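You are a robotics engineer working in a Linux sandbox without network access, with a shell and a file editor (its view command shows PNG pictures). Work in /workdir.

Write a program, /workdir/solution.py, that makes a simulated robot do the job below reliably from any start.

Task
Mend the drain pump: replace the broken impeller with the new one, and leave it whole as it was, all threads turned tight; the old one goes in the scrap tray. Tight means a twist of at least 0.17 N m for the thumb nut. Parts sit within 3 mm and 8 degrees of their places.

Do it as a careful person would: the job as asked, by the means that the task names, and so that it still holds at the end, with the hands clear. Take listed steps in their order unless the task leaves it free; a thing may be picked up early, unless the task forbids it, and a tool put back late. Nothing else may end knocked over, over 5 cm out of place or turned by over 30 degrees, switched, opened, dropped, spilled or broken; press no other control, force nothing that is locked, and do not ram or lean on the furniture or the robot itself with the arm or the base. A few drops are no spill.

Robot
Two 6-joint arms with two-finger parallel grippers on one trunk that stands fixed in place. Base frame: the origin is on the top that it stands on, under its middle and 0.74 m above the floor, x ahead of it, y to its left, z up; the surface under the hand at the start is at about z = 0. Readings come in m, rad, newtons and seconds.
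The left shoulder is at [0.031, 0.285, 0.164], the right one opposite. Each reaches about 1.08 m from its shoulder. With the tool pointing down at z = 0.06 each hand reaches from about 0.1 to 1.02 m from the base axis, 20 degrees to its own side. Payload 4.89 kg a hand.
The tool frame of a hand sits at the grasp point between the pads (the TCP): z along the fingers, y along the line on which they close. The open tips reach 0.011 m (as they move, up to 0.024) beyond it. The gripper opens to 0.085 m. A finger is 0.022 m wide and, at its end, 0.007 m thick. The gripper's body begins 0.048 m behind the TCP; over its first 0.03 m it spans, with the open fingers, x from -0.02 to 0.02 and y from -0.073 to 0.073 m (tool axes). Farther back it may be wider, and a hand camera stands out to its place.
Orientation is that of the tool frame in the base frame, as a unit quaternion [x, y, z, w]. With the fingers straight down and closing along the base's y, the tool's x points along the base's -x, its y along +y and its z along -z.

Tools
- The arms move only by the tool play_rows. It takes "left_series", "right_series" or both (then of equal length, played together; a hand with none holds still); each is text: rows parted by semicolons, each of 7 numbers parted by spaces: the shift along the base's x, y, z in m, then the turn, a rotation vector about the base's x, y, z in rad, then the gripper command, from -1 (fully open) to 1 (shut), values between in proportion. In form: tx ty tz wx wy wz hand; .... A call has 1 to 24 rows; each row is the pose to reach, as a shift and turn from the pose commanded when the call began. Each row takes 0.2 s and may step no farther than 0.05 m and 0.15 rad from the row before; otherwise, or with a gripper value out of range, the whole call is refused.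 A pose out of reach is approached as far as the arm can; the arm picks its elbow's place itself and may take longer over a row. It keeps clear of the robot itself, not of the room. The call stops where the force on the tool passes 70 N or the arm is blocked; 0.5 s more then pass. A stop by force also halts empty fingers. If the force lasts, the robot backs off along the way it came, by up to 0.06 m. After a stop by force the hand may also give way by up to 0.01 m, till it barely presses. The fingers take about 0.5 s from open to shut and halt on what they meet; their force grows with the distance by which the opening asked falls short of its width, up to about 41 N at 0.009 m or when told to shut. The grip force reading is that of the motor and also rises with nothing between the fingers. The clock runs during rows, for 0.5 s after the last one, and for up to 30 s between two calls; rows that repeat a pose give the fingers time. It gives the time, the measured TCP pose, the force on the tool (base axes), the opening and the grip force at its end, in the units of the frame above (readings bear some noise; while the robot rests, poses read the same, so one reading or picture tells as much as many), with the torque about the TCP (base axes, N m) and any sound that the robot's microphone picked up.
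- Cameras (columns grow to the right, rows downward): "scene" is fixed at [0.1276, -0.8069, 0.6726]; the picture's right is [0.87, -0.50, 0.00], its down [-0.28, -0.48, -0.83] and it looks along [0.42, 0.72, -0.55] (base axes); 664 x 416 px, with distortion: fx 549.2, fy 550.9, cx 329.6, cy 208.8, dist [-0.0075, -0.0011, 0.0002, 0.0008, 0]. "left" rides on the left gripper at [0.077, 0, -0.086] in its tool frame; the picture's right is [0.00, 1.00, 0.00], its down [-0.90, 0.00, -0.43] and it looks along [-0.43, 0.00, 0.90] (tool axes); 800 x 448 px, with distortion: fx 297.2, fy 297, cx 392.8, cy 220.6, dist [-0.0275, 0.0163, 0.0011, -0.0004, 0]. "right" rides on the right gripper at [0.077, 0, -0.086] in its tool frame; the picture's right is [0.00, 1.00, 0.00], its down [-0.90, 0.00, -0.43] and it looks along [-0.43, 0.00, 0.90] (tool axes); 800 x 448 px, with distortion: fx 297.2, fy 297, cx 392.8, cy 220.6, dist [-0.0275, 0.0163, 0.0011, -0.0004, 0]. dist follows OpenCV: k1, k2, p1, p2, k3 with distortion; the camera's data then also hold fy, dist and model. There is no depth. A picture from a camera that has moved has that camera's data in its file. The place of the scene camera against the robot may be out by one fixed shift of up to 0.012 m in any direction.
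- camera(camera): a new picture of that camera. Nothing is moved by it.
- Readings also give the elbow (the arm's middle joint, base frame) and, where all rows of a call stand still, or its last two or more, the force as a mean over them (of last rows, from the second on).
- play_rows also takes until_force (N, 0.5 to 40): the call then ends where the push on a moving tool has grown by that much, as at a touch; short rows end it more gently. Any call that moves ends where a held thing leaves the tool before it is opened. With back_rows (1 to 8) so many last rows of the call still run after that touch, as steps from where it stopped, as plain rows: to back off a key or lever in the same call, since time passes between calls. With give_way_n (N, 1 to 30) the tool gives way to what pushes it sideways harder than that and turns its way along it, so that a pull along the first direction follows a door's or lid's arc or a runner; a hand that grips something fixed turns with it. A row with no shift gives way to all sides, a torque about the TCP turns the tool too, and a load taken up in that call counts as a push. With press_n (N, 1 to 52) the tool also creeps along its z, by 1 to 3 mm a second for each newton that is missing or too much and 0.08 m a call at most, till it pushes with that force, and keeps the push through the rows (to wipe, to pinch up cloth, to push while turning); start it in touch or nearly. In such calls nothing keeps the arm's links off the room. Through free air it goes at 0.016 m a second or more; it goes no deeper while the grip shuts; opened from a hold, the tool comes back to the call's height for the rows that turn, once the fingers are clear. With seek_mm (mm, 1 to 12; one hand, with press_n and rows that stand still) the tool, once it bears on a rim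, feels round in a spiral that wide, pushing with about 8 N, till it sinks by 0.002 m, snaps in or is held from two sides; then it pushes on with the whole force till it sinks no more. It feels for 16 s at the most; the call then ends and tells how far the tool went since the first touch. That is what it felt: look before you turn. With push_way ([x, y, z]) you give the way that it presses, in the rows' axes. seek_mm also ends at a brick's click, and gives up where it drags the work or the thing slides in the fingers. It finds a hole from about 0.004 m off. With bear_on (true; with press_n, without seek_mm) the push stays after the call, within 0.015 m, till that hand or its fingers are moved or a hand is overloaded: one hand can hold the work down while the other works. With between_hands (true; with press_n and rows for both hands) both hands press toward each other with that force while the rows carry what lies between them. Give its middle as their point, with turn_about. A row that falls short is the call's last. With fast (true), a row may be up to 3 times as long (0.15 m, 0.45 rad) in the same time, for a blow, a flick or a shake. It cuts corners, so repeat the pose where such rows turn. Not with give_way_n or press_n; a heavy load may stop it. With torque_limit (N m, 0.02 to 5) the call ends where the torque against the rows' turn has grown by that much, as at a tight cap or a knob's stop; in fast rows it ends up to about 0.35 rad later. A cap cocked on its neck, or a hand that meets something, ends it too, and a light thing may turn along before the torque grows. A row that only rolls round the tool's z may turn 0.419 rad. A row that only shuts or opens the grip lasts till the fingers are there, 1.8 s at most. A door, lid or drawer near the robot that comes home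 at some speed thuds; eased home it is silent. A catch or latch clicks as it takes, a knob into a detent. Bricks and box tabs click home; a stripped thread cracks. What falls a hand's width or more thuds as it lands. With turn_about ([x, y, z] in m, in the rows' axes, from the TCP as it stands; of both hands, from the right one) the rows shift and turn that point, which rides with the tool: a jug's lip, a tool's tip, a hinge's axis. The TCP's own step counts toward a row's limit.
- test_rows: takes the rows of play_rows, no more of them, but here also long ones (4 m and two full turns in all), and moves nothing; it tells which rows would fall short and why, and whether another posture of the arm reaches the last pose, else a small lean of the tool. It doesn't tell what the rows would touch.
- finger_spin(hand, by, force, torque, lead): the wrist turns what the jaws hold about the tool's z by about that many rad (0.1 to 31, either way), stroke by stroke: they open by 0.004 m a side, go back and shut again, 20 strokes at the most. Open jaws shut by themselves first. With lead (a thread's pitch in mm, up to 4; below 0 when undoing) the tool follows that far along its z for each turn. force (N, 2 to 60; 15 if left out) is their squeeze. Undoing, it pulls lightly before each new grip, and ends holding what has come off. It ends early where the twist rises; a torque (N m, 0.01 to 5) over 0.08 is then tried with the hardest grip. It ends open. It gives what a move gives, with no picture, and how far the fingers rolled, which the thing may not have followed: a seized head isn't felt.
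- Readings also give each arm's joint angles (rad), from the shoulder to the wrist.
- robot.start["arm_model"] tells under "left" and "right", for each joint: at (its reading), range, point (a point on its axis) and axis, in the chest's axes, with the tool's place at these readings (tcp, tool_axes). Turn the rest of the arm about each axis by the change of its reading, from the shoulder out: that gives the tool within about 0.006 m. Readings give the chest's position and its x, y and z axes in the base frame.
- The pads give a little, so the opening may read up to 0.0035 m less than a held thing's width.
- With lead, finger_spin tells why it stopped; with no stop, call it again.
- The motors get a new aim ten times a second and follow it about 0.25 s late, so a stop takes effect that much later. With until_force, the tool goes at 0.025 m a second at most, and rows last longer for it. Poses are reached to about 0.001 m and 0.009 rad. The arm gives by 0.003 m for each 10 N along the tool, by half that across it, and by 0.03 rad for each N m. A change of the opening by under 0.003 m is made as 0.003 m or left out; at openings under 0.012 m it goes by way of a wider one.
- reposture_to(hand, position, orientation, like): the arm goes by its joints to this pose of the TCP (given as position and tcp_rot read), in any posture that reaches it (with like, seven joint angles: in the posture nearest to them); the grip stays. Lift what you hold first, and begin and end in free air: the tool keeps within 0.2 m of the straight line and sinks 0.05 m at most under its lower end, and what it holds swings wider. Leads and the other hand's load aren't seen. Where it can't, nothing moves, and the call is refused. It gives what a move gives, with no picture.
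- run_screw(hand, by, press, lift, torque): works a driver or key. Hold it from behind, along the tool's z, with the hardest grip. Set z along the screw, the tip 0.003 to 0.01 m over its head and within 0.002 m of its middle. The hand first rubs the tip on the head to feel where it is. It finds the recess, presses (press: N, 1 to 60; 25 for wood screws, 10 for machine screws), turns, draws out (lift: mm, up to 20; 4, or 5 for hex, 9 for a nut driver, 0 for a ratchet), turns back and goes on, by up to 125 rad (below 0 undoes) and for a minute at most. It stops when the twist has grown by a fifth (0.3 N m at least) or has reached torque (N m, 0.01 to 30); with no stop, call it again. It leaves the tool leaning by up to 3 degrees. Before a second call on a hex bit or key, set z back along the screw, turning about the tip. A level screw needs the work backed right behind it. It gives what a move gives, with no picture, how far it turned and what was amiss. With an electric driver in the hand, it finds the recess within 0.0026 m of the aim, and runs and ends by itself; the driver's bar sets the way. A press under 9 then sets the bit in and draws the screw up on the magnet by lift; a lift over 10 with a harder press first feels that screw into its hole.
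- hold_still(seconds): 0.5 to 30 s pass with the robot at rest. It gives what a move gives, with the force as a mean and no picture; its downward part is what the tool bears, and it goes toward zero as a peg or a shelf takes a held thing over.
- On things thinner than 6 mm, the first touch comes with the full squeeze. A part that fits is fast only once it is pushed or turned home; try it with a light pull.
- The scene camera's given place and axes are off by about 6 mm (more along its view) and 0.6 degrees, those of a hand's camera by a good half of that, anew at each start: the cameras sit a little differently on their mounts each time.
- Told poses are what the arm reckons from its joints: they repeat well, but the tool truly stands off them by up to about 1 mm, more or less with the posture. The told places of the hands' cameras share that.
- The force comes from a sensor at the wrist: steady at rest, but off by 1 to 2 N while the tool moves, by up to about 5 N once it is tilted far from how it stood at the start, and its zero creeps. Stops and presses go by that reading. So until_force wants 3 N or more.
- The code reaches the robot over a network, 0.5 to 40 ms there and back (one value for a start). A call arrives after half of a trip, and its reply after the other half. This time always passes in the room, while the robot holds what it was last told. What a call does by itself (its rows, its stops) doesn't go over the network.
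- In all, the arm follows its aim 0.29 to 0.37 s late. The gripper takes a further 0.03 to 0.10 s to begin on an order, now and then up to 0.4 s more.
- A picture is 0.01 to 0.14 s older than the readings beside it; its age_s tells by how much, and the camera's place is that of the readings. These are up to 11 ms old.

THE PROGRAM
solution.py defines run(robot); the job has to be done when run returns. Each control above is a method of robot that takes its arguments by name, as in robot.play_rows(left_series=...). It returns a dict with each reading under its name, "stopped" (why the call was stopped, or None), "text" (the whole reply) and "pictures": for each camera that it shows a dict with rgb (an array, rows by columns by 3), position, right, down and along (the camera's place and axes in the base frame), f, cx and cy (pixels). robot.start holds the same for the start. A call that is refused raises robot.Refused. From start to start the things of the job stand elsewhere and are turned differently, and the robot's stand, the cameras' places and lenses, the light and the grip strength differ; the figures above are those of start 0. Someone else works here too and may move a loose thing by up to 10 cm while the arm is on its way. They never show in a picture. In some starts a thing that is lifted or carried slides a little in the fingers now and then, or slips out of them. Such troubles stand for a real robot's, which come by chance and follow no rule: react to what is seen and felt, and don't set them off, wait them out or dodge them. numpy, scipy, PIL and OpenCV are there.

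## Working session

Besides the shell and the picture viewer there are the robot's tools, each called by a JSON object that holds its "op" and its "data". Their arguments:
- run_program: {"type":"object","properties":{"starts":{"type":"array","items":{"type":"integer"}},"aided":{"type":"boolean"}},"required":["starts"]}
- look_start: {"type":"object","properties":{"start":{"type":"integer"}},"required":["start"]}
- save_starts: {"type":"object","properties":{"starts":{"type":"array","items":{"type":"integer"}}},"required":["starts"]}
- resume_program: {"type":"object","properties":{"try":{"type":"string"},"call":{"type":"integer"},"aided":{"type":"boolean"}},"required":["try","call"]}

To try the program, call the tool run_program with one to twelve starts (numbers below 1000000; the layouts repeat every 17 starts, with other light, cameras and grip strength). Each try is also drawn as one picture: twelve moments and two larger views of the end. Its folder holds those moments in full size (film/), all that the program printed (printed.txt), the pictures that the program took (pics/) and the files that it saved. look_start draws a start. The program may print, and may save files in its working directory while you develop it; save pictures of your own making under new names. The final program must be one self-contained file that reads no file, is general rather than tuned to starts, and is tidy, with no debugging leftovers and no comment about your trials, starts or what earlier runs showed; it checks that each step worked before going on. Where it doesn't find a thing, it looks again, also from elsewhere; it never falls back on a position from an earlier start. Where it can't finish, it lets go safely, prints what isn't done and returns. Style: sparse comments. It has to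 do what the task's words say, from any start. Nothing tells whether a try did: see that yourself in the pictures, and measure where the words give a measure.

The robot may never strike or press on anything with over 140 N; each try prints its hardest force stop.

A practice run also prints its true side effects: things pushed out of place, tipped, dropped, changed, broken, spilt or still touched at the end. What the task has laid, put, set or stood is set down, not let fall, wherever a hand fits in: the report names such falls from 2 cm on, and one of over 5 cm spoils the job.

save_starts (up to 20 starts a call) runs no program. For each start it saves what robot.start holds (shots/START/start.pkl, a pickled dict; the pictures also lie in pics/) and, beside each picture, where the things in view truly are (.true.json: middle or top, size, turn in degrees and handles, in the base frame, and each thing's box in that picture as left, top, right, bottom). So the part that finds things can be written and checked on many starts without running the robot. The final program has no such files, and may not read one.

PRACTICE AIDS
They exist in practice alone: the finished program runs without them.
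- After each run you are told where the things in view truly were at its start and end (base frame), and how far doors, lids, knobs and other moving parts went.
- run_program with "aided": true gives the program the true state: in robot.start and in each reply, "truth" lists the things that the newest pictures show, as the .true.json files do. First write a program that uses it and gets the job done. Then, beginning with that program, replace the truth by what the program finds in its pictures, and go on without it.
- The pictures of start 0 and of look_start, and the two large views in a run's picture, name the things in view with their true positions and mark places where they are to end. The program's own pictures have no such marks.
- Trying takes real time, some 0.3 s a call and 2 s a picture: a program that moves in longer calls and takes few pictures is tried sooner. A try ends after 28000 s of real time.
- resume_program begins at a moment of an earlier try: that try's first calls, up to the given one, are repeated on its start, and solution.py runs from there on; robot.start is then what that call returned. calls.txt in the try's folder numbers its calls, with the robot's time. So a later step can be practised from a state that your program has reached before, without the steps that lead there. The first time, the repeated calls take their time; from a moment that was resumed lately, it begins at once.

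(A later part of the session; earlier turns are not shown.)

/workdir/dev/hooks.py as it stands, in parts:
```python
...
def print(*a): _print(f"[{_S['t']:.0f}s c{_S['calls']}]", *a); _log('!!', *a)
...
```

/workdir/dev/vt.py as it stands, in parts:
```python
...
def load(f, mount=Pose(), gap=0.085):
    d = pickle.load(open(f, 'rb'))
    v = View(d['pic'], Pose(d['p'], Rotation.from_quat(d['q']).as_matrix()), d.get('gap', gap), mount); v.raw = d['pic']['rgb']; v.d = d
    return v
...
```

```bash
cd /workdir && sed -n 331,760p src/e_job.py; cat dev/hooks.py dev/show.sh
```

```text
    def lift(self, part):
        """Lift the part clear. False if it is held fast."""
        clear = self.hand.aim + (part.lead_in if part.seated else 0) * HIGHER + 4 * MM * HIGHER
        free = self.hand.feel(clear, 6 if part in self.nuts else 12, 3 * MM)
        self.check_grip()
        if free:
            part.seated = False
        return free

    def take(self, part):
        if part is self.old and part.seated:
            self.pull_impeller()
        elif part in self.nuts and part.seated:
            self.unscrew(part)
        else:
            self.grasp(part)
            self.hold(part)
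            if not self.lift(part):
                self.let_go()
                raise Again(f"the {part.name} would not lift")

    def bring(self, part, deliver):
        for _ in range(8):
            try:
                if self.held is not part:
                    self.take(part)
                deliver(part)
                return
            except Again as trouble:
                print(f"Trying again: {trouble}.")
        raise Stuck(f"the {part.name} could not be brought to its place")

    def free_place(self, part, shunned=()):
        """An upright pose on the near half of the board, with room around it and out of the other hand's way."""
        others = cKDTree(np.concatenate([self.obstacles(part), *shunned])[:, :2])
        yaw = self.handy(part, self.pump).yaw
        best, most = None, -np.inf
        for x in (-0.13, -0.11, -0.09):
            for y in np.arange(-0.34, 0.35, 0.02):
                pose = upright(*self.pump((x, y, 0)), yaw)
                footprint = part.cloud[:, :2] + (x, y)
                if ((footprint < BOARD[0] + 6 * MM).any() or (footprint > BOARD[1] - 6 * MM).any()
                        or np.linalg.norm(pose.p[:2] - RIGHT_ARM_BASE) < 0.3):
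                    continue
                room = others.query(pose(part.cloud)[:, :2])[0].min()
                merit = 20 * min(room, 0.04) - np.hypot(x, y)
                if merit > most:
                    best, most = pose, merit
        return best

    def set_down(self, part, target):
        """Lower the held part onto the target. False if something was in the way."""
        aim = self.carry_aim(target)
        self.go(aim + 0.025 * HIGHER)
        self.hand.feel(aim + 0.008 * HIGHER, step=4 * MM) and self.hand.feel(aim - 0.006 * HIGHER)
        self.check_grip()
        if self.hand.aim[2] > aim[2] + 4 * MM:
            self.follow_slide(self.look())
            if (self.hand.tool @ part.in_hand)(part.cloud)[:, 2].min() > target.p[2] + 4 * MM:
                return False
        self.let_go()
        part.pose = upright(*part.pose.p[:2], target.p[2], part.pose.yaw)
        return True

    def park(self, part):
        shunned, place = [], self.free_place(part)
        for _ in range(6):
            self.travel(self.carry_aim(place))
            view = self.look()
            self.note_moves(view)
            self.follow_slide(view)
            before, place = place, self.free_place(part, shunned)
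            if np.linalg.norm(place.p - before.p) < 5 * MM:
                if self.set_down(part, place):
                    return
                shunned.append(place(part.cloud))
                place = self.free_place(part, shunned)
        raise Stuck(f"there is no free place for the {part.name}")

    def scrap(self, part):
        for _ in range(6):
            if self.tray.pose is None:
                self.search(self.tray)
            places = [upright(*self.tray.pose.raised(TRAY_FLOOR).p, k * PI / 6) for k in range(12)]
            aim = self.roomiest(part, [self.carry_aim(place) for place in places])
            self.travel(aim)
            view = self.look()
            self.follow_slide(view)
            if not self.spot(view, self.tray, self.tray.pose.p, (0.12, 0.12)):
                self.tray.pose = None
            elif np.linalg.norm(self.tray.pose.p[:2] - aim[:2]) < 0.012:
                yaw = (tool_pose(aim) @ part.in_hand).yaw
                if self.set_down(part, upright(*self.tray.pose.raised(TRAY_FLOOR).p, yaw)):
                    self.travel(self.hand.aim)
                    view = self.look()
                    if self.spot(view, self.tray, self.tray.pose.p, (0.12, 0.12)) and self.in_tray(part.pose.p):
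                        return
                    raise Again("the broken impeller is not in the tray")
        raise Stuck("the broken impeller could not be laid in the tray")

    def seat_pose(self, part):
        seat = self.pump @ part.seat
        if part is self.plate:
            seat.p[:2] += 0.4 * (self.housing.pose.p - seat.p)[:2]
        if part in self.nuts:
            seat = seat.raised(THREAD)
        return self.handy(part, seat)

    def insert(self, part):
        """Lower the held part onto its seat, and keep hold of it."""
        hand = self.hand
        lead_in = part.lead_in - (THREAD if part in self.nuts else 0)
        for _ in range(3):
            self.travel(self.carry_aim(self.seat_pose(part)))
            view = self.look()
            self.follow_slide(view)
            if not self.measure_pump([view]):
                self.find_pump()
                continue
            if part.in_hand.tilt < PI - 0.08:
                break
            self.go(self.carry_aim(self.seat_pose(part)) + (lead_in + 0.012) * HIGHER)
            self.follow_slide(self.look())
            aim = self.carry_aim(self.seat_pose(part))
            hand.catch_up()
            self.go(aim + (lead_in + 0.004) * HIGHER)
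            for _ in range(3):
                hand.feel(np.r_[hand.aim[:2], aim[2] - 5 * MM, hand.aim[3:]])
                self.check_grip()
                if hand.aim[2] < aim[2] + 2.5 * MM:
                    return
                hand.press(10, seek_mm=3)
                hand.press(1)
                self.check_grip()
            hand.feel(hand.aim + (lead_in + 0.004) * HIGHER, 12, 3 * MM)
        self.park(part)
        raise Again(f"the {part.name} would not go onto its seat")

    def leave_seated(self, part):
        self.let_go()
        seat = self.pump @ part.seat
        part.pose = upright(*seat.raised(THREAD * (part in self.nuts)).p, part.pose.yaw)
        part.seated = True
        self.travel(self.hand.aim)
        if not self.sighted(part):
            part.pose, part.seated = None, False
            raise Again(f"the {part.name} does not sit on the pump")

    def fit_part(self, part):
        self.insert(part)
        self.leave_seated(part)

    def fit_impeller(self, part):
        hand = self.hand
        self.insert(part)
        for force in (30, 42, 52):
            hand.press(force, rows=12)
            hand.press(1)
            start = hand.aim.copy()
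            if not hand.feel(start + 6 * MM * HIGHER, 3.5, 1 * MM):
                self.leave_seated(part)
                return
            hand.feel(start - 2 * MM * HIGHER)
        raise Stuck("the new impeller does not snap onto the shaft")

    # ------------------------------------------------------------ the broken impeller

    def helper_aims(self):
        """The left hand's way in from the side, to where its fingertips bear on the motor's rim."""
        lean = np.array([0, -0.85, self.pump.yaw - PI / 2])
        axes = tool_pose(np.r_[0, 0, 0, lean]).R
        touch = self.pump((0, 0.022, 0.07)) - axes @ (0.011, 0, 0.019)
        return [plumb(self.pump((0, 0.34, 0.26)), lean[2]), np.r_[self.pump((0, 0.17, 0.19)), lean],
                np.r_[touch - 0.08 * axes[:, 2] + 0.015 * UP, lean], np.r_[touch + 0.015 * UP, lean], np.r_[touch, lean]]

    def clear_helpers_way(self):
        for _ in range(3):
            self.travel(plumb(self.pump((-0.02, 0.06, 0)), 0))
            view = self.look()
            if not self.measure_pump([view]):
                self.find_pump()
                continue
            self.note_moves(view)
            tool = tool_pose(self.helper_aims()[-1])
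            in_the_way = [p for p in self.standing(self.tray) if not p.seated
                          and distances_from_hand(tool, 0.06, p.pose(p.cloud)).min() < 4 * MM]
            if not in_the_way:
                return
            self.bring(in_the_way[0], self.park)
        raise Stuck("there is no room to hold the motor down")

    def pull_impeller(self):
        part, hand, helper = self.old, self.hand, self.helper
        self.clear_helpers_way()
        self.travel(plumb(self.pump((0, -0.06, 0)), self.pump.yaw + PI / 2))
        *way, touch = self.helper_aims()
        rest = helper.aim.copy()
        try:
            if not all(helper.move(aim, 0.06, step) for aim, step in zip(way, (0.04, 0.04, 0.04, 0.01))):
                raise Again("the left hand did not reach the motor")
            if helper.feel(touch - 0.01 * HIGHER, step=3 * MM) or abs(helper.aim[2] - touch[2]) > 6 * MM:
                raise Again("the left hand missed the motor's rim")
            helper.press(45, rows=8, push_way=[0, 0, -1], bear_on=True)
            self.grasp(part)
            self.hold(part)
            hand.move(hand.aim + 0.034 * HIGHER, step=1.5 * MM)
            if abs(hand.gap - part.width) > 2.5 * MM:
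                self.held = None
                raise Again("the fingers slid off the broken impeller")
            part.seated = False
        finally:
            helper.press(1, push_way=[0, 0, -1])
            for aim in (*way[::-1], rest):
                helper.move(aim) or helper.move(aim)

    # ------------------------------------------------------------ the thumb nuts

    def screw(self, nut, angle):
        """Turn the gripped nut, stroke by stroke; above zero drives it down."""
        hand, way = self.hand, -np.sign(angle)
        left = abs(angle)
        while left > 1e-3:
            room = STROKE - way * (hand.aim[5] - hand.middle_yaw)
            if room < min(left, 0.5):
                hand.regrip(hand.middle_yaw - way * STROKE, nut.opening)
                room = 2 * STROKE
            turn = min(left, room)
            rise = way * turn / (2 * PI) * PITCH
            if abs(hand.gap - nut.width) > 2.5 * MM or not hand.play(hand.rolling(way * turn, rise, 0.0)):
                hand.set_opening(nut.opening)
                raise Again(f"the {nut.name} could not be turned")
            nut.pose, left = nut.pose.raised(rise), left - turn

    def nut_height(self, nut):
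        return nut.pose.p[2] - (self.pump @ nut.seat).p[2]

    def unscrew(self, nut):
        self.grasp(nut)
        self.screw(nut, -2 * PI * (max(THREAD - self.nut_height(nut), 0) / PITCH + 0.6))
        for _ in range(4):
            nut.pose = (self.pump @ nut.seat).raised(THREAD)
            self.hand.regrip(0.0, nut.opening)
            nut.in_hand, self.held = self.hand.tool.inverse() @ nut.pose, nut
            start = self.hand.aim.copy()
            if self.lift(nut):
                return
            self.held = None
            self.hand.set_opening(nut.opening)
            self.hand.move(start - 1.5 * MM * HIGHER)
            self.hand.set_opening(0)
            self.screw(nut, -2 * PI * 1.6)
        self.hand.set_opening(nut.opening)
        raise Stuck(f"the {nut.name} does not come off")

    def run_down(self, nut):
        """Screw the nut on until it is just short of the plate; alone it would cock the plate."""
        hand = self.hand
        for _ in range(4):
            nut.pose = (self.pump @ nut.seat).raised(THREAD)
            self.grasp(nut)
            hand.regrip(hand.middle_yaw + STROKE, nut.opening)
            hand.move(hand.aim - 0.5 * MM * HIGHER)
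            self.screw(nut, 2 * STROKE)
            start = hand.aim.copy()
            caught = not hand.feel(start + 4 * MM * HIGHER, 3.5, 1 * MM)
            if caught:
                hand.set_opening(nut.opening)
                hand.move(start)
                hand.set_opening(0)
                self.screw(nut, 2 * PI * (self.nut_height(nut) - 0.3 * MM) / PITCH)
                hand.set_opening(nut.opening)
                return
            hand.feel(start)
            hand.set_opening(nut.opening)
        raise Stuck(f"the {nut.name} does not take the thread")

    def tighten(self, nut, torque):
        """Turn in small steps until the twist is reached. Gives the angle that this took."""
        hand = self.hand
        nut.pose = self.pump @ nut.seat
        self.grasp(nut)
        hand.regrip(hand.middle_yaw + STROKE, nut.opening)
        zero, step, turned = hand.read("moment")[2], 0.1, 0.0
        while turned < 16:
            self.screw(nut, step)
            turned += step
            twist = hand.read("moment")[2] - zero
            if twist >= torque:
                hand.set_opening(nut.opening)
                return turned
            step = np.clip((torque - twist) / 0.4, 0.06, 0.4)
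        hand.set_opening(nut.opening)
        raise Stuck(f"the {nut.name} does not get tight")

    def tighten_both(self):
        self.tighten(self.nuts[1], 0.4 * TIGHT)
        for k in range(8):
            if self.tighten(self.nuts[k % 2], TIGHT * (0.7 if k == 0 else 1)) < 0.35 and k > 1:
                return
        raise Stuck("the nuts do not stay tight")

    # ------------------------------------------------------------ the whole job

    def make_room(self):
        for hand in (self.helper, self.hand):
            hand.move(np.r_[hand.aim[:2], max(hand.aim[2], 0.39), hand.aim[3:]])
        self.helper.move(plumb((0.4, 0.5, 0.35), 0))

    def survey(self):
        self.make_room()
        for part in (self.housing, self.plate, *self.nuts):
            part.seated = True
        self.calibrate()
        self.search(self.tray)
        self.search(self.new)

    def open_pump(self):
        self.bring(self.plate, self.park)
        self.bring(self.housing, self.park)
        self.old.pose, self.old.seated = self.pump @ self.old.seat, True

    def inspect(self):
        for part in (self.housing, self.plate, *self.nuts):
            part.pose = self.pump @ part.seat
        views = []
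        for yaw in (PI / 2, 0):
            self.travel(plumb(self.pump.p, self.pump.yaw + yaw))
            views.append(self.look())
        if not self.measure_pump(views) or not all(self.sits(views[-1], p) for p in (self.housing, self.plate, *self.nuts)):
            raise Stuck("the pump does not look whole")

    def steps(self):
        return [("find the pump, the tray and the new impeller", self.survey),
                ("take off the thumb nuts", lambda: [self.bring(nut, self.park) for nut in self.nuts]),
                ("take off the plate and the housing", self.open_pump),
                ("put the broken impeller in the tray", lambda: self.bring(self.old, self.scrap)),
                ("press on the new impeller", lambda: self.bring(self.new, self.fit_impeller)),
                ("put back the housing", lambda: self.bring(self.housing, self.fit_part)),
                ("put back the plate", lambda: self.bring(self.plate, self.fit_part)),
                ("screw on the thumb nuts", lambda: [(self.bring(nut, self.fit_part), self.run_down(nut))
                                                     for nut in self.nuts]),
                ("tighten the thumb nuts", self.tighten_both),
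                ("check the whole pump", self.inspect)]

    def withdraw(self):
        try:
            if self.held:
                self.park(self.held)
        except (Stuck, Again):
            if self.held:
                self.hand.feel(np.r_[self.hand.aim[:2], 0, self.hand.aim[3:]], step=4 * MM)
                self.let_go()
        if self.hand.opening == 0:
            self.hand.set_opening(self.hand.gap + 0.01)
        self.hand.move(np.r_[self.hand.aim[:2], 0.32, self.hand.aim[3:]])


def run(robot):
    job = Job(robot)
    steps = job.steps()
    try:
        while steps:
            steps[0][1]()
            steps.pop(0)
        print("The pump is mended.")
    except (Stuck, Again, robot.Refused) as trouble:
        print(f"Stopped: {trouble}. Not done: {'; '.join(name for name, _ in steps)}.")
    job.withdraw()


# ======== development hooks
import pickle, functools, traceback
def _f(a, k=1000, n=1): return '[' + ' '.join(f'{v * k:.{n}f}' for v in np.ravel(a)) + ']'
def _p(p): return 'None' if p is None else f'{_f(p.p)} yaw {np.degrees(p.yaw):.1f} tilt {np.degrees(p.tilt):.1f}'
_S = dict(n=0, calls=0, t=0, depth=0)
_print = print
def _log(*a):
    with open('log.txt', 'a') as f: _print(f"[{_S['t']:.0f}s c{_S['calls']}]" + ' ' * _S['depth'], *a, file=f)
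def print(*a): _print(f"[{_S['t']:.0f}s c{_S['calls']}]", *a); _log('!!', *a)
_play = Hand.play
def play(self, steps, **o):
    r = _play(self, steps, **o); _S['calls'] += 1; _S['t'] = self.reply['time_s']
    std = ('time_s', 'left_', 'right_', 'chest', 'text', 'pictures', 'truth', 'stopped', 'right joints', 'left joints')
    extra = {k: v for k, v in self.reply.items() if not k.startswith(std)}
    m = self.measured()
    _log(f"~{self.side[0]} n={len(steps)} {o or ''} to {_f(steps[-1][0][:3])} {_f(steps[-1][0][3:], 57.3)} err {_f((m - steps[-1][0])[:3])} {_f((m - steps[-1][0])[3:], 57.3)} F{_f(self.read('ft_force'), 1)} Mz {self.read('moment')[2]} gap {self.gap * 1000:.1f}", '' if r else 'NOT ' + str(self.reply['stopped'])[:110], extra or '')
    return r
Hand.play = play
def look(self):
    r = self.robot.camera(camera='right'); pic = r['pictures']['right']; _S['n'] += 1; _S['calls'] += 1
    v = View(pic, self.hand.tool, self.hand.gap, self.mount)
    d = dict(pic={k: x for k, x in pic.items() if k != 'rgb'}, p=self.hand.read('position'), q=self.hand.read('tcp_rot'), gap=self.hand.gap, truth=r.get('truth'), mount=(self.mount.p, self.mount.R),
             pump=self.pump and (self.pump.p, self.pump.R), held=self.held and (self.held.name, self.held.in_hand.p, self.held.in_hand.R), parts={p.name: (p.pose.p, p.pose.R, p.seated) for p in self.parts if p.pose is not None}, mat=self.mat_tint,
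             helper=(self.helper.tool.p, self.helper.tool.R, self.helper.gap))
    pickle.dump(d, open(f"v{_S['n']:03d}.pkl", 'wb')); cv2.imwrite(f"v{_S['n']:03d}.png", pic['rgb'][..., ::-1])
    T = [f"{t['name']} {_f(t['centre'], n=0)} {t.get('yaw')}/{t.get('tilt')}" for t in r.get('truth') or [] if 'centre' in t and t['name'] not in ('pump leaflet', 'teal t-shirt')]
    _log(f"LOOK v{_S['n']:03d}", *(['| T:', '; '.join(T)] if T else []))
    return v
Bench.look = look
_support = View.support
def support(self, *a, **k):
    r = _support(self, *a, **k); _S.setdefault('sup', []).append(round(r, 2)); return r
View.support = support
def _trace(cls, name, quiet=False):
    f = getattr(cls, name)
    def g(self, *a, **k):
        part = next((x for x in a if isinstance(x, Part)), self.held if name == 'follow_slide' else None)
        if not quiet: _log('>', name, part.name if part else '')
        _S['depth'] += 1; _S['sup'] = []
        try: r = f(self, *a, **k)
        finally: _S['depth'] -= 1
        if quiet:
            s = f"= {name} {part.name if part else ''} -> {r if isinstance(r, (bool, np.bool_, float)) else ''} sup {_S['sup']} "
            if name == 'measure_pump': s += _p(self.pump) + ' ' + ' '.join(f"{p.name[:7]}{_f((self.pump.inverse() @ p.pose).p - p.seat.p)}{np.degrees(p.pose.yaw):.1f}" for p in self.standing() if p.seated)
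            elif name in ('hold', 'follow_slide'): s += f"in hand {_f(part.in_hand.p)} {_f(Rotation.from_matrix(part.in_hand.R @ DOWN).as_rotvec(), 57.3)}"
            elif part: s += _p(part.pose)
            _log(s)
        return r
    setattr(cls, name, g)
for _n in ('grasp', 'park', 'scrap', 'insert', 'unscrew', 'run_down', 'tighten', 'pull_impeller', 'search', 'calibrate', 'set_down', 'lift', 'fit_impeller', 'inspect', 'find_pump'):
    _trace(Job, _n)
for _n in ('spot', 'measure_pump', 'sits', 'hold', 'follow_slide'):
    _trace(Job, _n, True)
#!/bin/bash
# show.sh rundir [from to]: condensed log
f=/workdir/runs/$1/log.txt; [ -f $f ] || f=/workdir/runs/$1/printed.txt
awk -v a=${2:-0} -v b=${3:-9999} '{c=$2; gsub(/[c\]]/,"",c); if (c+0>=a && c+0<=b) print}' $f | sed 's/ *{"[a-z]* joints allow[^}]*}//; s/, "[a-z]* joints allow[^}]*}/}/; s/ | T:.*//; s/stopped in row \([0-9]*\) ([a-z]* hand): /r\1 /; s/the force on the tool changed.*/force/'
```

```bash
cd /workdir && ls runs | tail -8 && ls runs/016_start5 | head -20 | tr '\n' ' ' && cat dev/vt.py && python - <<'E'
import pickle
d=pickle.load(open('runs/016_start5/v020.pkl','rb'))
print(d.keys()); print(d['held']); 
for t in d['truth']: print(t)
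E
```

```text
015_start5
015_start6
015_start7
015_start8
016_start0
016_start11
016_start4
016_start5
calls.txt film film.png pics printed.txt solution.py v001.pkl v001.png v002.pkl v002.png v003.pkl v003.png v004.pkl v004.png v005.pkl v005.png v006.pkl v006.png v007.pkl v007.png import sys, pickle, glob
for f in sorted(glob.glob('/workdir/src/[a-d]_*.py')): exec(compile(open(f).read(), f, 'exec'))
def load(f, mount=Pose(), gap=0.085):
    d = pickle.load(open(f, 'rb'))
    v = View(d['pic'], Pose(d['p'], Rotation.from_quat(d['q']).as_matrix()), d.get('gap', gap), mount); v.raw = d['pic']['rgb']; v.d = d
    return v
def draw(v, items, sc=5, box=None, pad=14, blockers=()):
    allp = []
    for m, p in items:
        others = [(a, b) for a, b in items if a is not m or b is not p] + list(blockers)
        allp.append(v.outline(m, p, others, spacing=2.5)[1])
    P = np.concatenate(allp)
    if box is None: box = (*np.maximum(P.min(0) - pad, 0).astype(int), *np.minimum(P.max(0) + pad, v.raw.shape[1::-1]).astype(int))
    l, t, r, b = box
    im = cv2.resize(v.raw[t:b, l:r], None, fx=sc, fy=sc, interpolation=cv2.INTER_CUBIC)
    im = (255 * (im / 255.) ** 0.7).astype(np.uint8)
    for q in P: cv2.circle(im, tuple(np.round((q - [l, t] + 0.5) * sc - 0.5).astype(int)), 1, (0, 255, 0), -1)
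    return im
def sheet(ims, out, width=1600):
    rows, cur, w = [], [], 0
    for i in ims:
        if w + i.shape[1] > width and cur: rows.append(cur); cur, w = [], 0
        cur.append(i); w += i.shape[1]
    rows.append(cur)
    W = max(sum(i.shape[1] for i in r) for r in rows)
    R = []
    for r in rows:
        h = max(i.shape[0] for i in r)
        x = np.concatenate([np.pad(i, ((0, h - i.shape[0]), (0, 0), (0, 0))) for i in r], 1)
        R.append(np.pad(x, ((0, 0), (0, W - x.shape[1]), (0, 0))))
    cv2.imwrite(out, np.concatenate(R)[..., ::-1])
def six(c): return Pose(c[:3], Rotation.from_rotvec(c[3:]).as_matrix())
def assembly(x, y): return [(MOTOR, upright(x, y, .009)), (HOUSING, upright(x, y, .071)), (PLATE, upright(x, y, .105)), (NUT, upright(x, y - .056, .109)), (NUT, upright(x, y + .056, .109))]
PY = {11: -0.17, 13: -0.12}
def calib(vs, bodies, zfree=0.002, reaches=(10, 7, 5, 3, 2, 2, 1.5)):
    def arrange(n):
        mount = six(n[:6] * [.004, .004, .004, .007, .007, .007]); dz = n[6] * zfree
        out = []
        for k, (m, p) in enumerate(bodies):
            d = n[7:10] * [.005, .005, .02]; e = n[10 + 3 * k:13 + 3 * k] * [.0005, .0005, .005]
            g = Pose(bodies[0][1].p + [d[0], d[1], dz], turn_z(d[2])) @ Pose(-bodies[0][1].p) @ p
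            out.append((m, Pose(g.p + [e[0], e[1], 0], turn_z(e[2]) @ g.R)))
        arrange.mount = mount
        return [v.told @ mount for v in vs], out
    n = adjust(vs, arrange, 10 + 3 * len(bodies), (), reaches)
    cams, out = arrange(n)
    for v, c in zip(vs, cams): v.camera = c
    return arrange.mount, out
dict_keys(['pic', 'p', 'q', 'gap', 'truth', 'mount', 'pump', 'held', 'parts', 'mat', 'helper'])
None
{'name': 'pump housing', 'centre': [0.377, -0.072, 0.104], 'size': [0.072, 0.108, 0.066], 'yaw': -90.0, 'tilt': 0, 'foot_top_z': [0.071, 0.137]}
{'name': 'clamp plate', 'centre': [0.264, 0.108, 0.016], 'size': [0.136, 0.048, 0.013], 'yaw': -90.0, 'tilt': 0, 'foot_top_z': [0.009, 0.022]}
{'name': 'new impeller', 'centre': [0.346, 0.043, 0.022], 'size': [0.042, 0.042, 0.026], 'yaw': -144.0, 'tilt': 0, 'foot_top_z': [0.009, 0.035]}
{'name': 'thumb nut', 'centre': [0.284, -0.012, 0.017], 'size': [0.025, 0.025, 0.016], 'yaw': 165.0, 'tilt': 0, 'foot_top_z': [0.009, 0.025]}
{'name': 'thumb nut', 'centre': [0.284, -0.131, 0.017], 'size': [0.025, 0.025, 0.016], 'yaw': 161.0, 'tilt': 0, 'foot_top_z': [0.009, 0.025]}
{'name': 'broken impeller', 'centre': [0.395, -0.071, 0.086], 'size': [0.042, 0.042, 0.026], 'yaw': -90.0, 'tilt': 0, 'foot_top_z': [0.073, 0.099]}
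{'name': 'scrap tray', 'top': [0.434, -0.29, 0.013], 'size': [0.104, 0.084], 'yaw': -90.0}
{'name': 'pump motor', 'centre': [0.392, -0.071, 0.066], 'size': [0.14, 0.106, 0.114], 'yaw': -90.0, 'tilt': 0, 'foot_top_z': [0.009, 0.123]}
{'name': 'pump board', 'centre': [0.364, -0.07, 0.009], 'size': [0.78, 0.3, 0.017], 'yaw': -90.0, 'tilt': 0, 'foot_top_z': [0.0, 0.017]}
{'name': 'pump leaflet', 'centre': [0.634, -0.084, 0.133], 'size': [0.42, 0.193, 0.265], 'yaw': -90.0, 'tilt': 0, 'foot_top_z': [0.0, 0.265]}
{'name': 'scrap tray', 'centre': [0.434, -0.29, 0.022], 'size': [0.11, 0.09, 0.025], 'yaw': -90.0, 'tilt': 0, 'foot_top_z': [0.009, 0.034]}
```

```bash
cd /workdir && dev/show.sh 016_start5 | grep -v '~' | cut -c1-190 | head -220
```

```text
[6s c3] > calibrate 
[6s c3]  > find_pump 
[11s c6]   LOOK v001
[15s c8]  LOOK v002
[19s c10]  LOOK v003
[21s c12]  LOOK v004
[23s c14]  LOOK v005
[26s c16]  LOOK v006
[30s c18]  LOOK v007
[30s c18]  = measure_pump  -> True sup [0.59, 0.67, 0.71, 0.66, 0.69, 0.71, 0.63] [394.4 -70.3 8.6] yaw 0.2 tilt 0.0 housing[-0.1 0.0 -0.0]0.2 clamp p[-0.1 0.0 0.0]0.1 right t[0.0 0.0 0.0]0.
[30s c18] > search scrap tray
[39s c22]  LOOK v008
[39s c22]  = spot scrap tray -> True sup [0.44, 0.39, 0.35, 0.32] [432.6 -290.0 8.6] yaw 90.3 tilt 0.0
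[39s c22] > search new impeller
[39s c23]  LOOK v009
[39s c23]  = spot new impeller -> True sup [0.67, 0.21, 0.32, 0.22] [345.0 42.5 8.6] yaw 35.2 tilt 0.0
[39s c23] > unscrew right thumb nut
[39s c23]  > grasp right thumb nut
[43s c26]   LOOK v010
[43s c26]   = measure_pump  -> True sup [0.68] [394.2 -70.3 8.6] yaw 0.3 tilt 0.0 housing[-0.3 -0.1 -0.0]0.1 clamp p[-0.2 -0.1 0.0]0.3 right t[0.0 0.0 0.0]0.3 left th[0.0 -0.0 0.0]0.3
[43s c26]   = sits right thumb nut -> True sup [0.71] [394.4 -126.3 108.6] yaw 0.3 tilt 0.0
[44s c28]   LOOK v011
[44s c28]   = measure_pump  -> True sup [0.67] [394.6 -70.0 8.6] yaw 0.3 tilt 0.0 housing[-0.3 0.0 -0.0]0.1 clamp p[-0.2 -0.1 0.0]0.3 right t[0.0 0.0 0.0]0.3 left th[0.0 -0.0 0.0]0.3
[44s c28]   = sits right thumb nut -> True sup [0.61] [394.9 -126.0 108.6] yaw 0.3 tilt 0.0
[118s c49]  > lift right thumb nut
[121s c50] > park right thumb nut
[124s c53]  LOOK v012
[124s c53]  = follow_slide right thumb nut -> True sup [0.75, 0.23, 0.39, 0.33, 0.72, 0.61, 0.31, 0.75, 0.41] in hand [-1.2 0.1 28.1] [-0.4 -0.1 -0.2]
[124s c53]  > set_down right thumb nut
[132s c58] > unscrew left thumb nut
[132s c58]  > grasp left thumb nut
[135s c61]   LOOK v013
[135s c61]   = measure_pump  -> True sup [0.62] [395.2 -70.7 8.6] yaw 0.7 tilt 0.0 housing[-0.0 -0.2 -0.0]0.7 clamp p[0.1 -0.3 0.0]0.8 left th[0.0 -0.0 0.0]0.7
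[135s c61]   = sits left thumb nut -> True sup [0.79] [394.5 -14.7 108.6] yaw 0.7 tilt 0.0
[138s c64]   LOOK v014
[138s c64]   = measure_pump  -> True sup [0.6] [395.2 -70.9 8.6] yaw 0.5 tilt 0.0 housing[0.3 -0.4 -0.0]0.7 clamp p[0.3 -0.2 -0.0]0.9 left th[0.0 -0.0 -0.0]0.5
[138s c64]   = sits left thumb nut -> True sup [0.7] [394.7 -14.9 108.6] yaw 0.5 tilt 0.0
[211s c85]  > lift left thumb nut
[214s c86] > park left thumb nut
[216s c89]  LOOK v015
[216s c89]  = follow_slide left thumb nut -> False sup [0.73, 0.7, 0.34, 0.33, 0.69, 0.57, 0.36, 0.73, 0.63] in hand [-0.3 -0.1 27.8] [-0.2 -0.1 -0.5]
[216s c89]  > set_down left thumb nut
[224s c94] > grasp clamp plate
[229s c97]  LOOK v016
[229s c97]  = measure_pump  -> True sup [0.69] [395.3 -71.3 8.6] yaw 0.3 tilt 0.0 housing[0.1 -1.0 -0.0]-0.3 clamp p[0.2 -0.5 -0.0]0.4
[229s c97]  = sits clamp plate -> True sup [0.7] [395.4 -71.8 104.6] yaw 0.4 tilt 0.0
[232s c100]  LOOK v017
[232s c100]  = measure_pump  -> True sup [0.68] [394.9 -70.9 8.6] yaw 0.2 tilt 0.0 housing[0.2 -0.7 -0.0]0.0 clamp p[0.2 -0.6 -0.0]0.1
[232s c100]  = sits clamp plate -> True sup [0.68] [395.1 -71.5 104.6] yaw 0.1 tilt 0.0
[236s c104]  LOOK v018
[236s c104] = hold clamp plate ->  sup [] in hand [0.4 -0.7 24.4] [-0.1 0.1 89.9]
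[236s c104] > lift clamp plate
[239s c105] > park clamp plate
[243s c108]  LOOK v019
[243s c108]  = spot left thumb nut -> True sup [0.73, 0.37, 0.23, 0.27] [285.3 -13.2 8.6] yaw -0.0 tilt 0.0
[243s c108]  = spot new impeller -> True sup [0.63, 0.26, 0.3, 0.25] [346.8 42.3 8.6] yaw 35.5 tilt 0.0
[243s c108]  = follow_slide clamp plate -> False sup [0.75, 0.71, 0.56, 0.58, 0.76, 0.76, 0.72, 0.76, 0.68] in hand [0.4 -0.7 24.4] [-0.1 0.1 89.9]
[243s c108]  > set_down clamp plate
[251s c113] > grasp housing
[256s c116]  LOOK v020
[256s c116]  = measure_pump  -> True sup [0.65] [395.5 -71.1 8.6] yaw 0.3 tilt 0.0 housing[-0.3 -0.7 -0.0]0.3
[256s c116]  = sits housing -> True sup [0.65] [395.2 -71.8 70.6] yaw 0.3 tilt 0.0
[258s c119]  LOOK v021
[258s c119]  = measure_pump  -> True sup [0.67] [395.2 -71.1 8.6] yaw 0.3 tilt 0.0 housing[-0.0 -0.6 -0.0]0.4
[258s c119]  = sits housing -> True sup [0.68] [395.2 -71.7 70.6] yaw 0.4 tilt 0.0
[263s c123]  LOOK v022
[263s c123] = hold housing ->  sup [] in hand [0.0 -0.6 65.0] [0.2 -0.0 0.3]
[263s c123] > lift housing
[265s c124] > park housing
[268s c127]  LOOK v023
[268s c127]  = spot left thumb nut -> True sup [0.77, 0.21, 0.45, 0.31] [283.5 -12.2 8.6] yaw -0.0 tilt 0.0
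[268s c127]  = spot new impeller -> True sup [0.69, 0.24, 0.38, 0.38] [345.0 42.3 8.6] yaw 35.7 tilt 0.0
[268s c127]  = follow_slide housing -> True sup [0.66, 0.57, 0.48, 0.51, 0.65, 0.29, 0.31, 0.66, 0.52] in hand [0.0 -0.2 64.3] [0.2 -0.1 0.4]
[268s c127]  > set_down housing
[276s c132] > pull_impeller 
[280s c135]  LOOK v024
[280s c135]  = measure_pump  -> True sup [0.68] [395.4 -71.5 8.6] yaw 0.0 tilt 0.0 broken [0.0 0.0 -0.0]-1.0
[280s c135]  = spot housing -> True sup [0.55, 0.18, 0.27, 0.25] [306.3 -233.5 8.6] yaw 0.2 tilt 0.0
[280s c135]  = spot clamp plate -> True sup [0.76, 0.27, 0.27, 0.22] [263.1 107.9 8.6] yaw 0.2 tilt 0.0
[280s c135]  = spot right thumb nut -> True sup [0.78, 0.81, 0.29, 0.29] [284.6 -132.4 8.6] yaw -0.0 tilt 0.0
[280s c135]  = spot left thumb nut -> True sup [0.81, 0.23, 0.3, 0.35] [284.2 -13.4 8.6] yaw -0.0 tilt 0.0
[299s c142]  > grasp broken impeller
[301s c144]   LOOK v025
[301s c144]   = measure_pump  -> True sup [0.63] [395.0 -70.9 8.6] yaw 0.4 tilt 0.0 broken [0.0 0.0 -0.0]0.3
[301s c144]   = sits broken impeller -> True sup [0.65] [395.0 -70.9 72.6] yaw 0.3 tilt 0.0
[304s c147]   LOOK v026
[304s c147]   = measure_pump  -> True sup [0.64] [394.9 -70.4 8.6] yaw 0.4 tilt 0.0 broken [0.0 0.0 -0.0]1.0
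[304s c147]   = sits broken impeller -> True sup [0.57] [394.9 -70.4 72.6] yaw 1.0 tilt 0.0
[308s c151]   LOOK v027
[308s c151]  = hold broken impeller ->  sup [] in hand [0.7 -0.6 42.1] [0.5 0.0 89.8]
[326s c159] > scrap broken impeller
[331s c162]  LOOK v028
[331s c162]  = follow_slide broken impeller -> True sup [0.68, 0.48, 0.52, 0.41, 0.68, 0.53, 0.63, 0.68, 0.5] in hand [-0.7 -0.2 43.4] [-0.0 -0.5 90.1]
[331s c162]  = spot scrap tray -> True sup [0.55, 0.26, 0.22, 0.27] [432.9 -289.6 8.6] yaw 90.4 tilt 0.0
[331s c162]  > set_down broken impeller
[341s c169]  LOOK v029
[341s c169]  = spot scrap tray -> True sup [0.59, 0.3, 0.26, 0.23] [434.2 -289.4 8.6] yaw 90.8 tilt 0.0
[341s c169] > grasp new impeller
[344s c171]  LOOK v030
[344s c171]  = spot new impeller -> True sup [0.76, 0.28, 0.27, 0.28] [346.2 43.4 8.6] yaw 35.4 tilt 0.0
[347s c174]  LOOK v031
[347s c174]  = spot new impeller -> True sup [0.76, 0.35, 0.11, 0.21] [346.9 43.1 8.6] yaw 36.0 tilt 0.0
[351s c178]  LOOK v032
[351s c178] = hold new impeller ->  sup [] in hand [0.8 0.4 40.5] [0.1 0.2 -90.2]
[351s c178] > lift new impeller
[352s c179] > fit_impeller new impeller
[352s c179]  > insert new impeller
[357s c182]   LOOK v033
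[357s c182]   = follow_slide new impeller -> True sup [0.78, 0.75, 0.45, 0.4, 0.64, 0.69, 0.66, 0.78, 0.28] in hand [-0.1 -0.3 42.3] [-0.6 0.8 -90.5]
[357s c182]   = measure_pump  -> True sup [0.74] [395.6 -70.5 8.6] yaw 0.3 tilt 0.0 
[358s c184]   LOOK v034
[358s c184]   = follow_slide new impeller -> False sup [0.72, 0.66, 0.47, 0.47, 0.66, 0.58, 0.67, 0.72, 0.68] in hand [-0.1 -0.3 42.3] [-0.6 0.8 -90.5]
[372s c193]  LOOK v035
[372s c193]  = measure_pump  -> True sup [0.77] [395.3 -70.3 8.6] yaw 0.2 tilt 0.0 new imp[0.0 0.0 -0.0]90.4
[372s c193]  = sits new impeller -> True sup [0.81] [395.3 -70.3 72.6] yaw 90.4 tilt 0.0
[372s c193] > grasp housing
[374s c195]  LOOK v036
[374s c195]  = spot housing -> True sup [0.67, 0.28, 0.16, 0.16] [305.4 -231.6 8.6] yaw 0.2 tilt 0.0
[378s c198]  LOOK v037
[378s c198]  = spot housing -> True sup [0.64, 0.15, 0.15, 0.19] [306.2 -231.5 8.6] yaw 0.3 tilt 0.0
[383s c202]  LOOK v038
[383s c202] = hold housing ->  sup [] in hand [0.1 -0.2 65.4] [-0.1 -0.1 0.3]
[383s c202] > lift housing
[385s c203] > insert housing
[388s c206]  LOOK v039
[388s c206]  = follow_slide housing -> False sup [0.73, 0.73, 0.49, 0.49, 0.73, 0.36, 0.32, 0.73, 0.69] in hand [0.1 -0.2 65.4] [-0.1 -0.1 0.3]
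[388s c206]  = measure_pump  -> True sup [0.68] [395.8 -70.4 8.6] yaw 0.4 tilt 0.0 new imp[0.0 0.0 -0.0]90.6
[390s c208]  LOOK v040
[390s c208]  = follow_slide housing -> False sup [0.72, 0.72, 0.5, 0.51, 0.72, 0.38, 0.32, 0.72, 0.67] in hand [0.1 -0.2 65.4] [-0.1 -0.1 0.3]
[398s c214] LOOK v041
[398s c214] = measure_pump  -> True sup [0.66] [395.7 -70.2 8.6] yaw 0.4 tilt 0.0 housing[-0.4 -0.4 -0.0]-0.0 new imp[0.0 0.0 -0.0]90.6
[398s c214] = sits housing -> True sup [0.64] [395.3 -70.6 70.6] yaw -0.0 tilt 0.0
[398s c214] > grasp clamp plate
[401s c216]  LOOK v042
[401s c216]  = spot clamp plate -> True sup [0.74, 0.29, 0.3, 0.27] [264.6 108.2 8.6] yaw 0.2 tilt 0.0
[403s c218]  LOOK v043
[403s c218]  = spot clamp plate -> True sup [0.74, 0.28, 0.08, 0.24] [264.4 109.1 8.6] yaw 0.6 tilt 0.0
[408s c222]  LOOK v044
[408s c222] = hold clamp plate ->  sup [] in hand [-0.1 -0.6 24.0] [-0.1 -0.0 90.3]
[408s c222] > lift clamp plate
[410s c223] > insert clamp plate
[414s c226]  LOOK v045
[414s c226]  = follow_slide clamp plate -> False sup [0.71, 0.7, 0.57, 0.59, 0.71, 0.66, 0.7, 0.71, 0.6] in hand [-0.1 -0.6 24.0] [-0.1 -0.0 90.3]
[414s c226]  = measure_pump  -> True sup [0.85] [395.4 -70.7 8.6] yaw 0.3 tilt 0.0 housing[-0.4 -0.3 -0.0]-0.3 new imp[0.0 0.0 -0.0]90.5
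[415s c228]  LOOK v046
[415s c228]  = follow_slide clamp plate -> False sup [0.73, 0.73, 0.43, 0.61, 0.73, 0.73, 0.71, 0.73, 0.65] in hand [-0.1 -0.6 24.0] [-0.1 -0.0 90.3]
[425s c234] LOOK v047
[425s c234] = measure_pump  -> True sup [0.69] [395.6 -70.5 8.6] yaw 0.4 tilt 0.0 housing[-0.2 -0.6 -0.0]-0.6 clamp p[-0.1 -0.5 -0.0]0.4 new imp[0.0 0.0 -0.0]90.6
[425s c234] = sits clamp plate -> True sup [0.69] [395.5 -70.9 104.6] yaw 0.4 tilt 0.0
[425s c234] > grasp right thumb nut
[428s c236]  LOOK v048
[428s c236]  = spot right thumb nut -> True sup [0.79, 0.33, 0.24, 0.26] [284.5 -131.6 8.6] yaw -0.0 tilt 0.0
[429s c238]  LOOK v049
[429s c238]  = spot right thumb nut -> True sup [0.76, 0.26, 0.22, 0.36] [285.1 -130.9 8.6] yaw -0.0 tilt 0.0
[434s c242]  LOOK v050
[434s c242] = hold right thumb nut ->  sup [] in hand [0.1 -0.4 27.5] [0.3 0.0 29.5]
[434s c242] > lift right thumb nut
[435s c243] > insert right thumb nut
[438s c246]  LOOK v051
[438s c246]  = follow_slide right thumb nut -> False sup [0.73, 0.7, 0.35, 0.31, 0.7, 0.6, 0.35, 0.73, 0.67] in hand [0.1 -0.4 27.5] [0.3 0.0 29.5]
[438s c246]  = measure_pump  -> True sup [0.64] [395.3 -70.1 8.6] yaw 0.3 tilt 0.0 housing[-0.5 -0.7 -0.0]-0.3 clamp p[-0.4 -1.0 -0.0]0.5 new imp[0.0 0.0 -0.0]90.5
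[440s c248]  LOOK v052
[440s c248]  = follow_slide right thumb nut -> False sup [0.69, 0.67, 0.34, 0.36, 0.67, 0.58, 0.38, 0.69, 0.69] in hand [0.1 -0.4 27.5] [0.3 0.0 29.5]
[447s c254] LOOK v053
[447s c254] = measure_pump  -> True sup [0.64] [395.4 -69.9 8.6] yaw 0.1 tilt 0.0 housing[-0.5 -0.3 -0.0]-0.3 clamp p[-0.4 -1.0 -0.0]0.5 right t[0.0 0.0 6.1]-30.0 new imp[0.0 0.0 -0.0]90.3
[447s c254] = sits right thumb nut -> True sup [0.6] [395.5 -125.9 114.7] yaw -30.0 tilt 0.0
[447s c254] > run_down right thumb nut
[447s c254]  > grasp right thumb nut
[448s c256]   LOOK v054
[448s c256]   = measure_pump  -> True sup [0.65] [395.3 -70.1 8.6] yaw 0.1 tilt 0.0 housing[-0.5 -0.4 -0.0]-0.3 clamp p[-0.4 -0.9 -0.0]0.5 right t[0.0 0.0 6.1]0.1 new imp[0.0 0.0 -0.0]90.3
[448s c256]   = sits right thumb nut -> True sup [0.61] [395.4 -126.1 114.7] yaw 0.1 tilt 0.0
[450s c258]   LOOK v055
[450s c258]   = measure_pump  -> True sup [0.67] [395.4 -70.1 8.6] yaw 0.2 tilt 0.0 housing[-0.3 -0.4 -0.0]-0.3 clamp p[-0.3 -0.9 -0.0]0.7 right t[0.0 0.0 6.1]0.2 new imp[0.0 0.0 -0.0]90.4
[450s c258]   = sits right thumb nut -> True sup [0.65] [395.6 -126.1 114.7] yaw 0.2 tilt 0.0
[520s c281] > grasp left thumb nut
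[524s c284]  LOOK v056
[524s c284]  = spot left thumb nut -> True sup [0.76, 0.28, 0.36, 0.29] [284.6 -12.5 8.6] yaw -0.0 tilt 0.0
[526s c286]  LOOK v057
[526s c286]  = spot left thumb nut -> True sup [0.73, 0.27, 0.14, 0.08] [285.2 -12.6 8.6] yaw -0.0 tilt 0.0
[530s c290]  LOOK v058
[530s c290] = hold left thumb nut ->  sup [] in hand [-0.1 -0.0 27.2] [0.0 0.2 -30.0]
[530s c290] > lift left thumb nut
[531s c291] > insert left thumb nut
[535s c294]  LOOK v059
[535s c294]  = follow_slide left thumb nut -> False sup [0.75, 0.76, 0.37, 0.34, 0.75, 0.66, 0.21, 0.76, 0.68] in hand [-0.1 -0.0 27.2] [0.0 0.2 -30.0]
[535s c294]  = measure_pump  -> True sup [0.65] [396.2 -71.2 8.6] yaw -0.1 tilt 0.0 housing[-0.3 -0.0 -0.0]-0.1 clamp p[-0.2 -0.4 -0.0]0.7 right t[0.0 -0.0 0.3]-0.1 new imp[0.0 0.0 -0.0]90.1
[536s c296]  LOOK v060
[536s c296]  = follow_slide left thumb nut -> False sup [0.72, 0.66, 0.35, 0.35, 0.69, 0.56, 0.36, 0.72, 0.7] in hand [-0.1 -0.0 27.2] [0.0 0.2 -30.0]
[544s c302] LOOK v061
[544s c302] = measure_pump  -> True sup [0.65] [395.8 -71.0 8.6] yaw 0.3 tilt 0.0 housing[-0.4 -0.6 -0.0]0.3 clamp p[-0.1 -0.8 -0.0]1.1 right t[0.0 -0.0 0.3]0.3 left th[0.0 0.0 6.1]30.5 new 
[544s c302] = sits left thumb nut -> True sup [0.65] [395.5 -15.0 114.7] yaw 30.5 tilt 0.0
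[544s c302] > run_down left thumb nut
[544s c302]  > grasp left thumb nut
[545s c304]   LOOK v062
[545s c304]   = measure_pump  -> True sup [0.66] [395.8 -71.0 8.6] yaw 0.1 tilt 0.0 housing[-0.5 -0.7 -0.0]0.2 clamp p[-0.3 -1.0 -0.0]0.9 right t[0.0 -0.0 0.3]0.1 left th[0.0 0.0 6.1]0.1 new
[545s c304]   = sits left thumb nut -> True sup [0.58] [395.7 -15.0 114.7] yaw 0.1 tilt 0.0
[547s c307]   LOOK v063
[547s c307]   = measure_pump  -> True sup [0.65] [395.6 -70.7 8.6] yaw 0.4 tilt 0.0 housing[-0.2 -0.6 -0.0]0.3 clamp p[-0.1 -0.9 -0.0]1.0 right t[0.0 -0.0 0.3]0.4 left th[0.0 0.0 6.1]0.4 new
[547s c307]   = sits left thumb nut -> True sup [0.69] [395.2 -14.7 114.7] yaw 0.4 tilt 0.0
[619s c330] > tighten left thumb nut
[619s c330]  > grasp left thumb nut
[624s c333]   LOOK v064
[624s c333]   = measure_pump  -> True sup [0.67] [395.8 -71.0 8.6] yaw 0.2 tilt 0.0 housing[-0.1 -1.1 -0.0]0.0 clamp p[-0.1 -0.8 -0.0]0.8 right t[0.0 -0.0 0.3]0.2 left th[-0.0 0.0 -0.0]0.2 n
[624s c333]   = sits left thumb nut -> True sup [0.73] [395.6 -15.0 108.6] yaw 0.2 tilt 0.0
[626s c336]   LOOK v065
[626s c336]   = measure_pump  -> True sup [0.66] [396.1 -71.0 8.6] yaw 0.2 tilt 0.0 housing[-0.2 -1.0 -0.0]0.1 clamp p[-0.1 -0.9 -0.0]0.9 right t[0.0 -0.0 0.3]0.2 left th[-0.0 0.0 -0.0]0.2 n
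[626s c336]   = sits left thumb nut -> True sup [0.64] [395.9 -15.0 108.6] yaw 0.2 tilt 0.0
[656s c364] > tighten right thumb nut
[656s c364]  > grasp right thumb nut
[659s c367]   LOOK v066
[659s c367]   = measure_pump  -> True sup [0.68] [395.7 -70.1 8.6] yaw 0.0 tilt 0.0 housing[-0.5 -1.1 -0.0]-0.5 clamp p[-0.6 -1.2 -0.0]0.8 right t[0.0 -0.0 -0.0]0.0 left th[-0.0 0.0 -0.5]0.0
[659s c367]   = sits right thumb nut -> True sup [0.67] [395.7 -126.1 108.6] yaw 0.0 tilt 0.0
[661s c370]   LOOK v067
[661s c370]   = measure_pump  -> True sup [0.67] [395.6 -69.9 8.6] yaw 0.1 tilt 0.0 housing[-0.5 -1.1 -0.0]-0.5 clamp p[-0.6 -1.3 -0.0]0.9 right t[0.0 -0.0 -0.0]0.1 left th[-0.0 0.0 -0.5]0.1
[661s c370]   = sits right thumb nut -> True sup [0.59] [395.7 -125.9 108.6] yaw 0.1 tilt 0.0
[682s c387] > tighten left thumb nut
[682s c387]  > grasp left thumb nut
[685s c390]   LOOK v068
[685s c390]   = measure_pump  -> True sup [0.63] [396.2 -70.7 8.6] yaw -0.1 tilt 0.0 housing[-0.8 -0.8 -0.0]-0.7 clamp p[-1.2 -0.8 -0.0]-0.1 right t[0.0 -0.0 -0.3]-0.1 left th[-0.0 0.0 -0.0]
[685s c390]   = sits left thumb nut -> True sup [0.57] [396.3 -14.7 108.6] yaw -0.1 tilt 0.0
```

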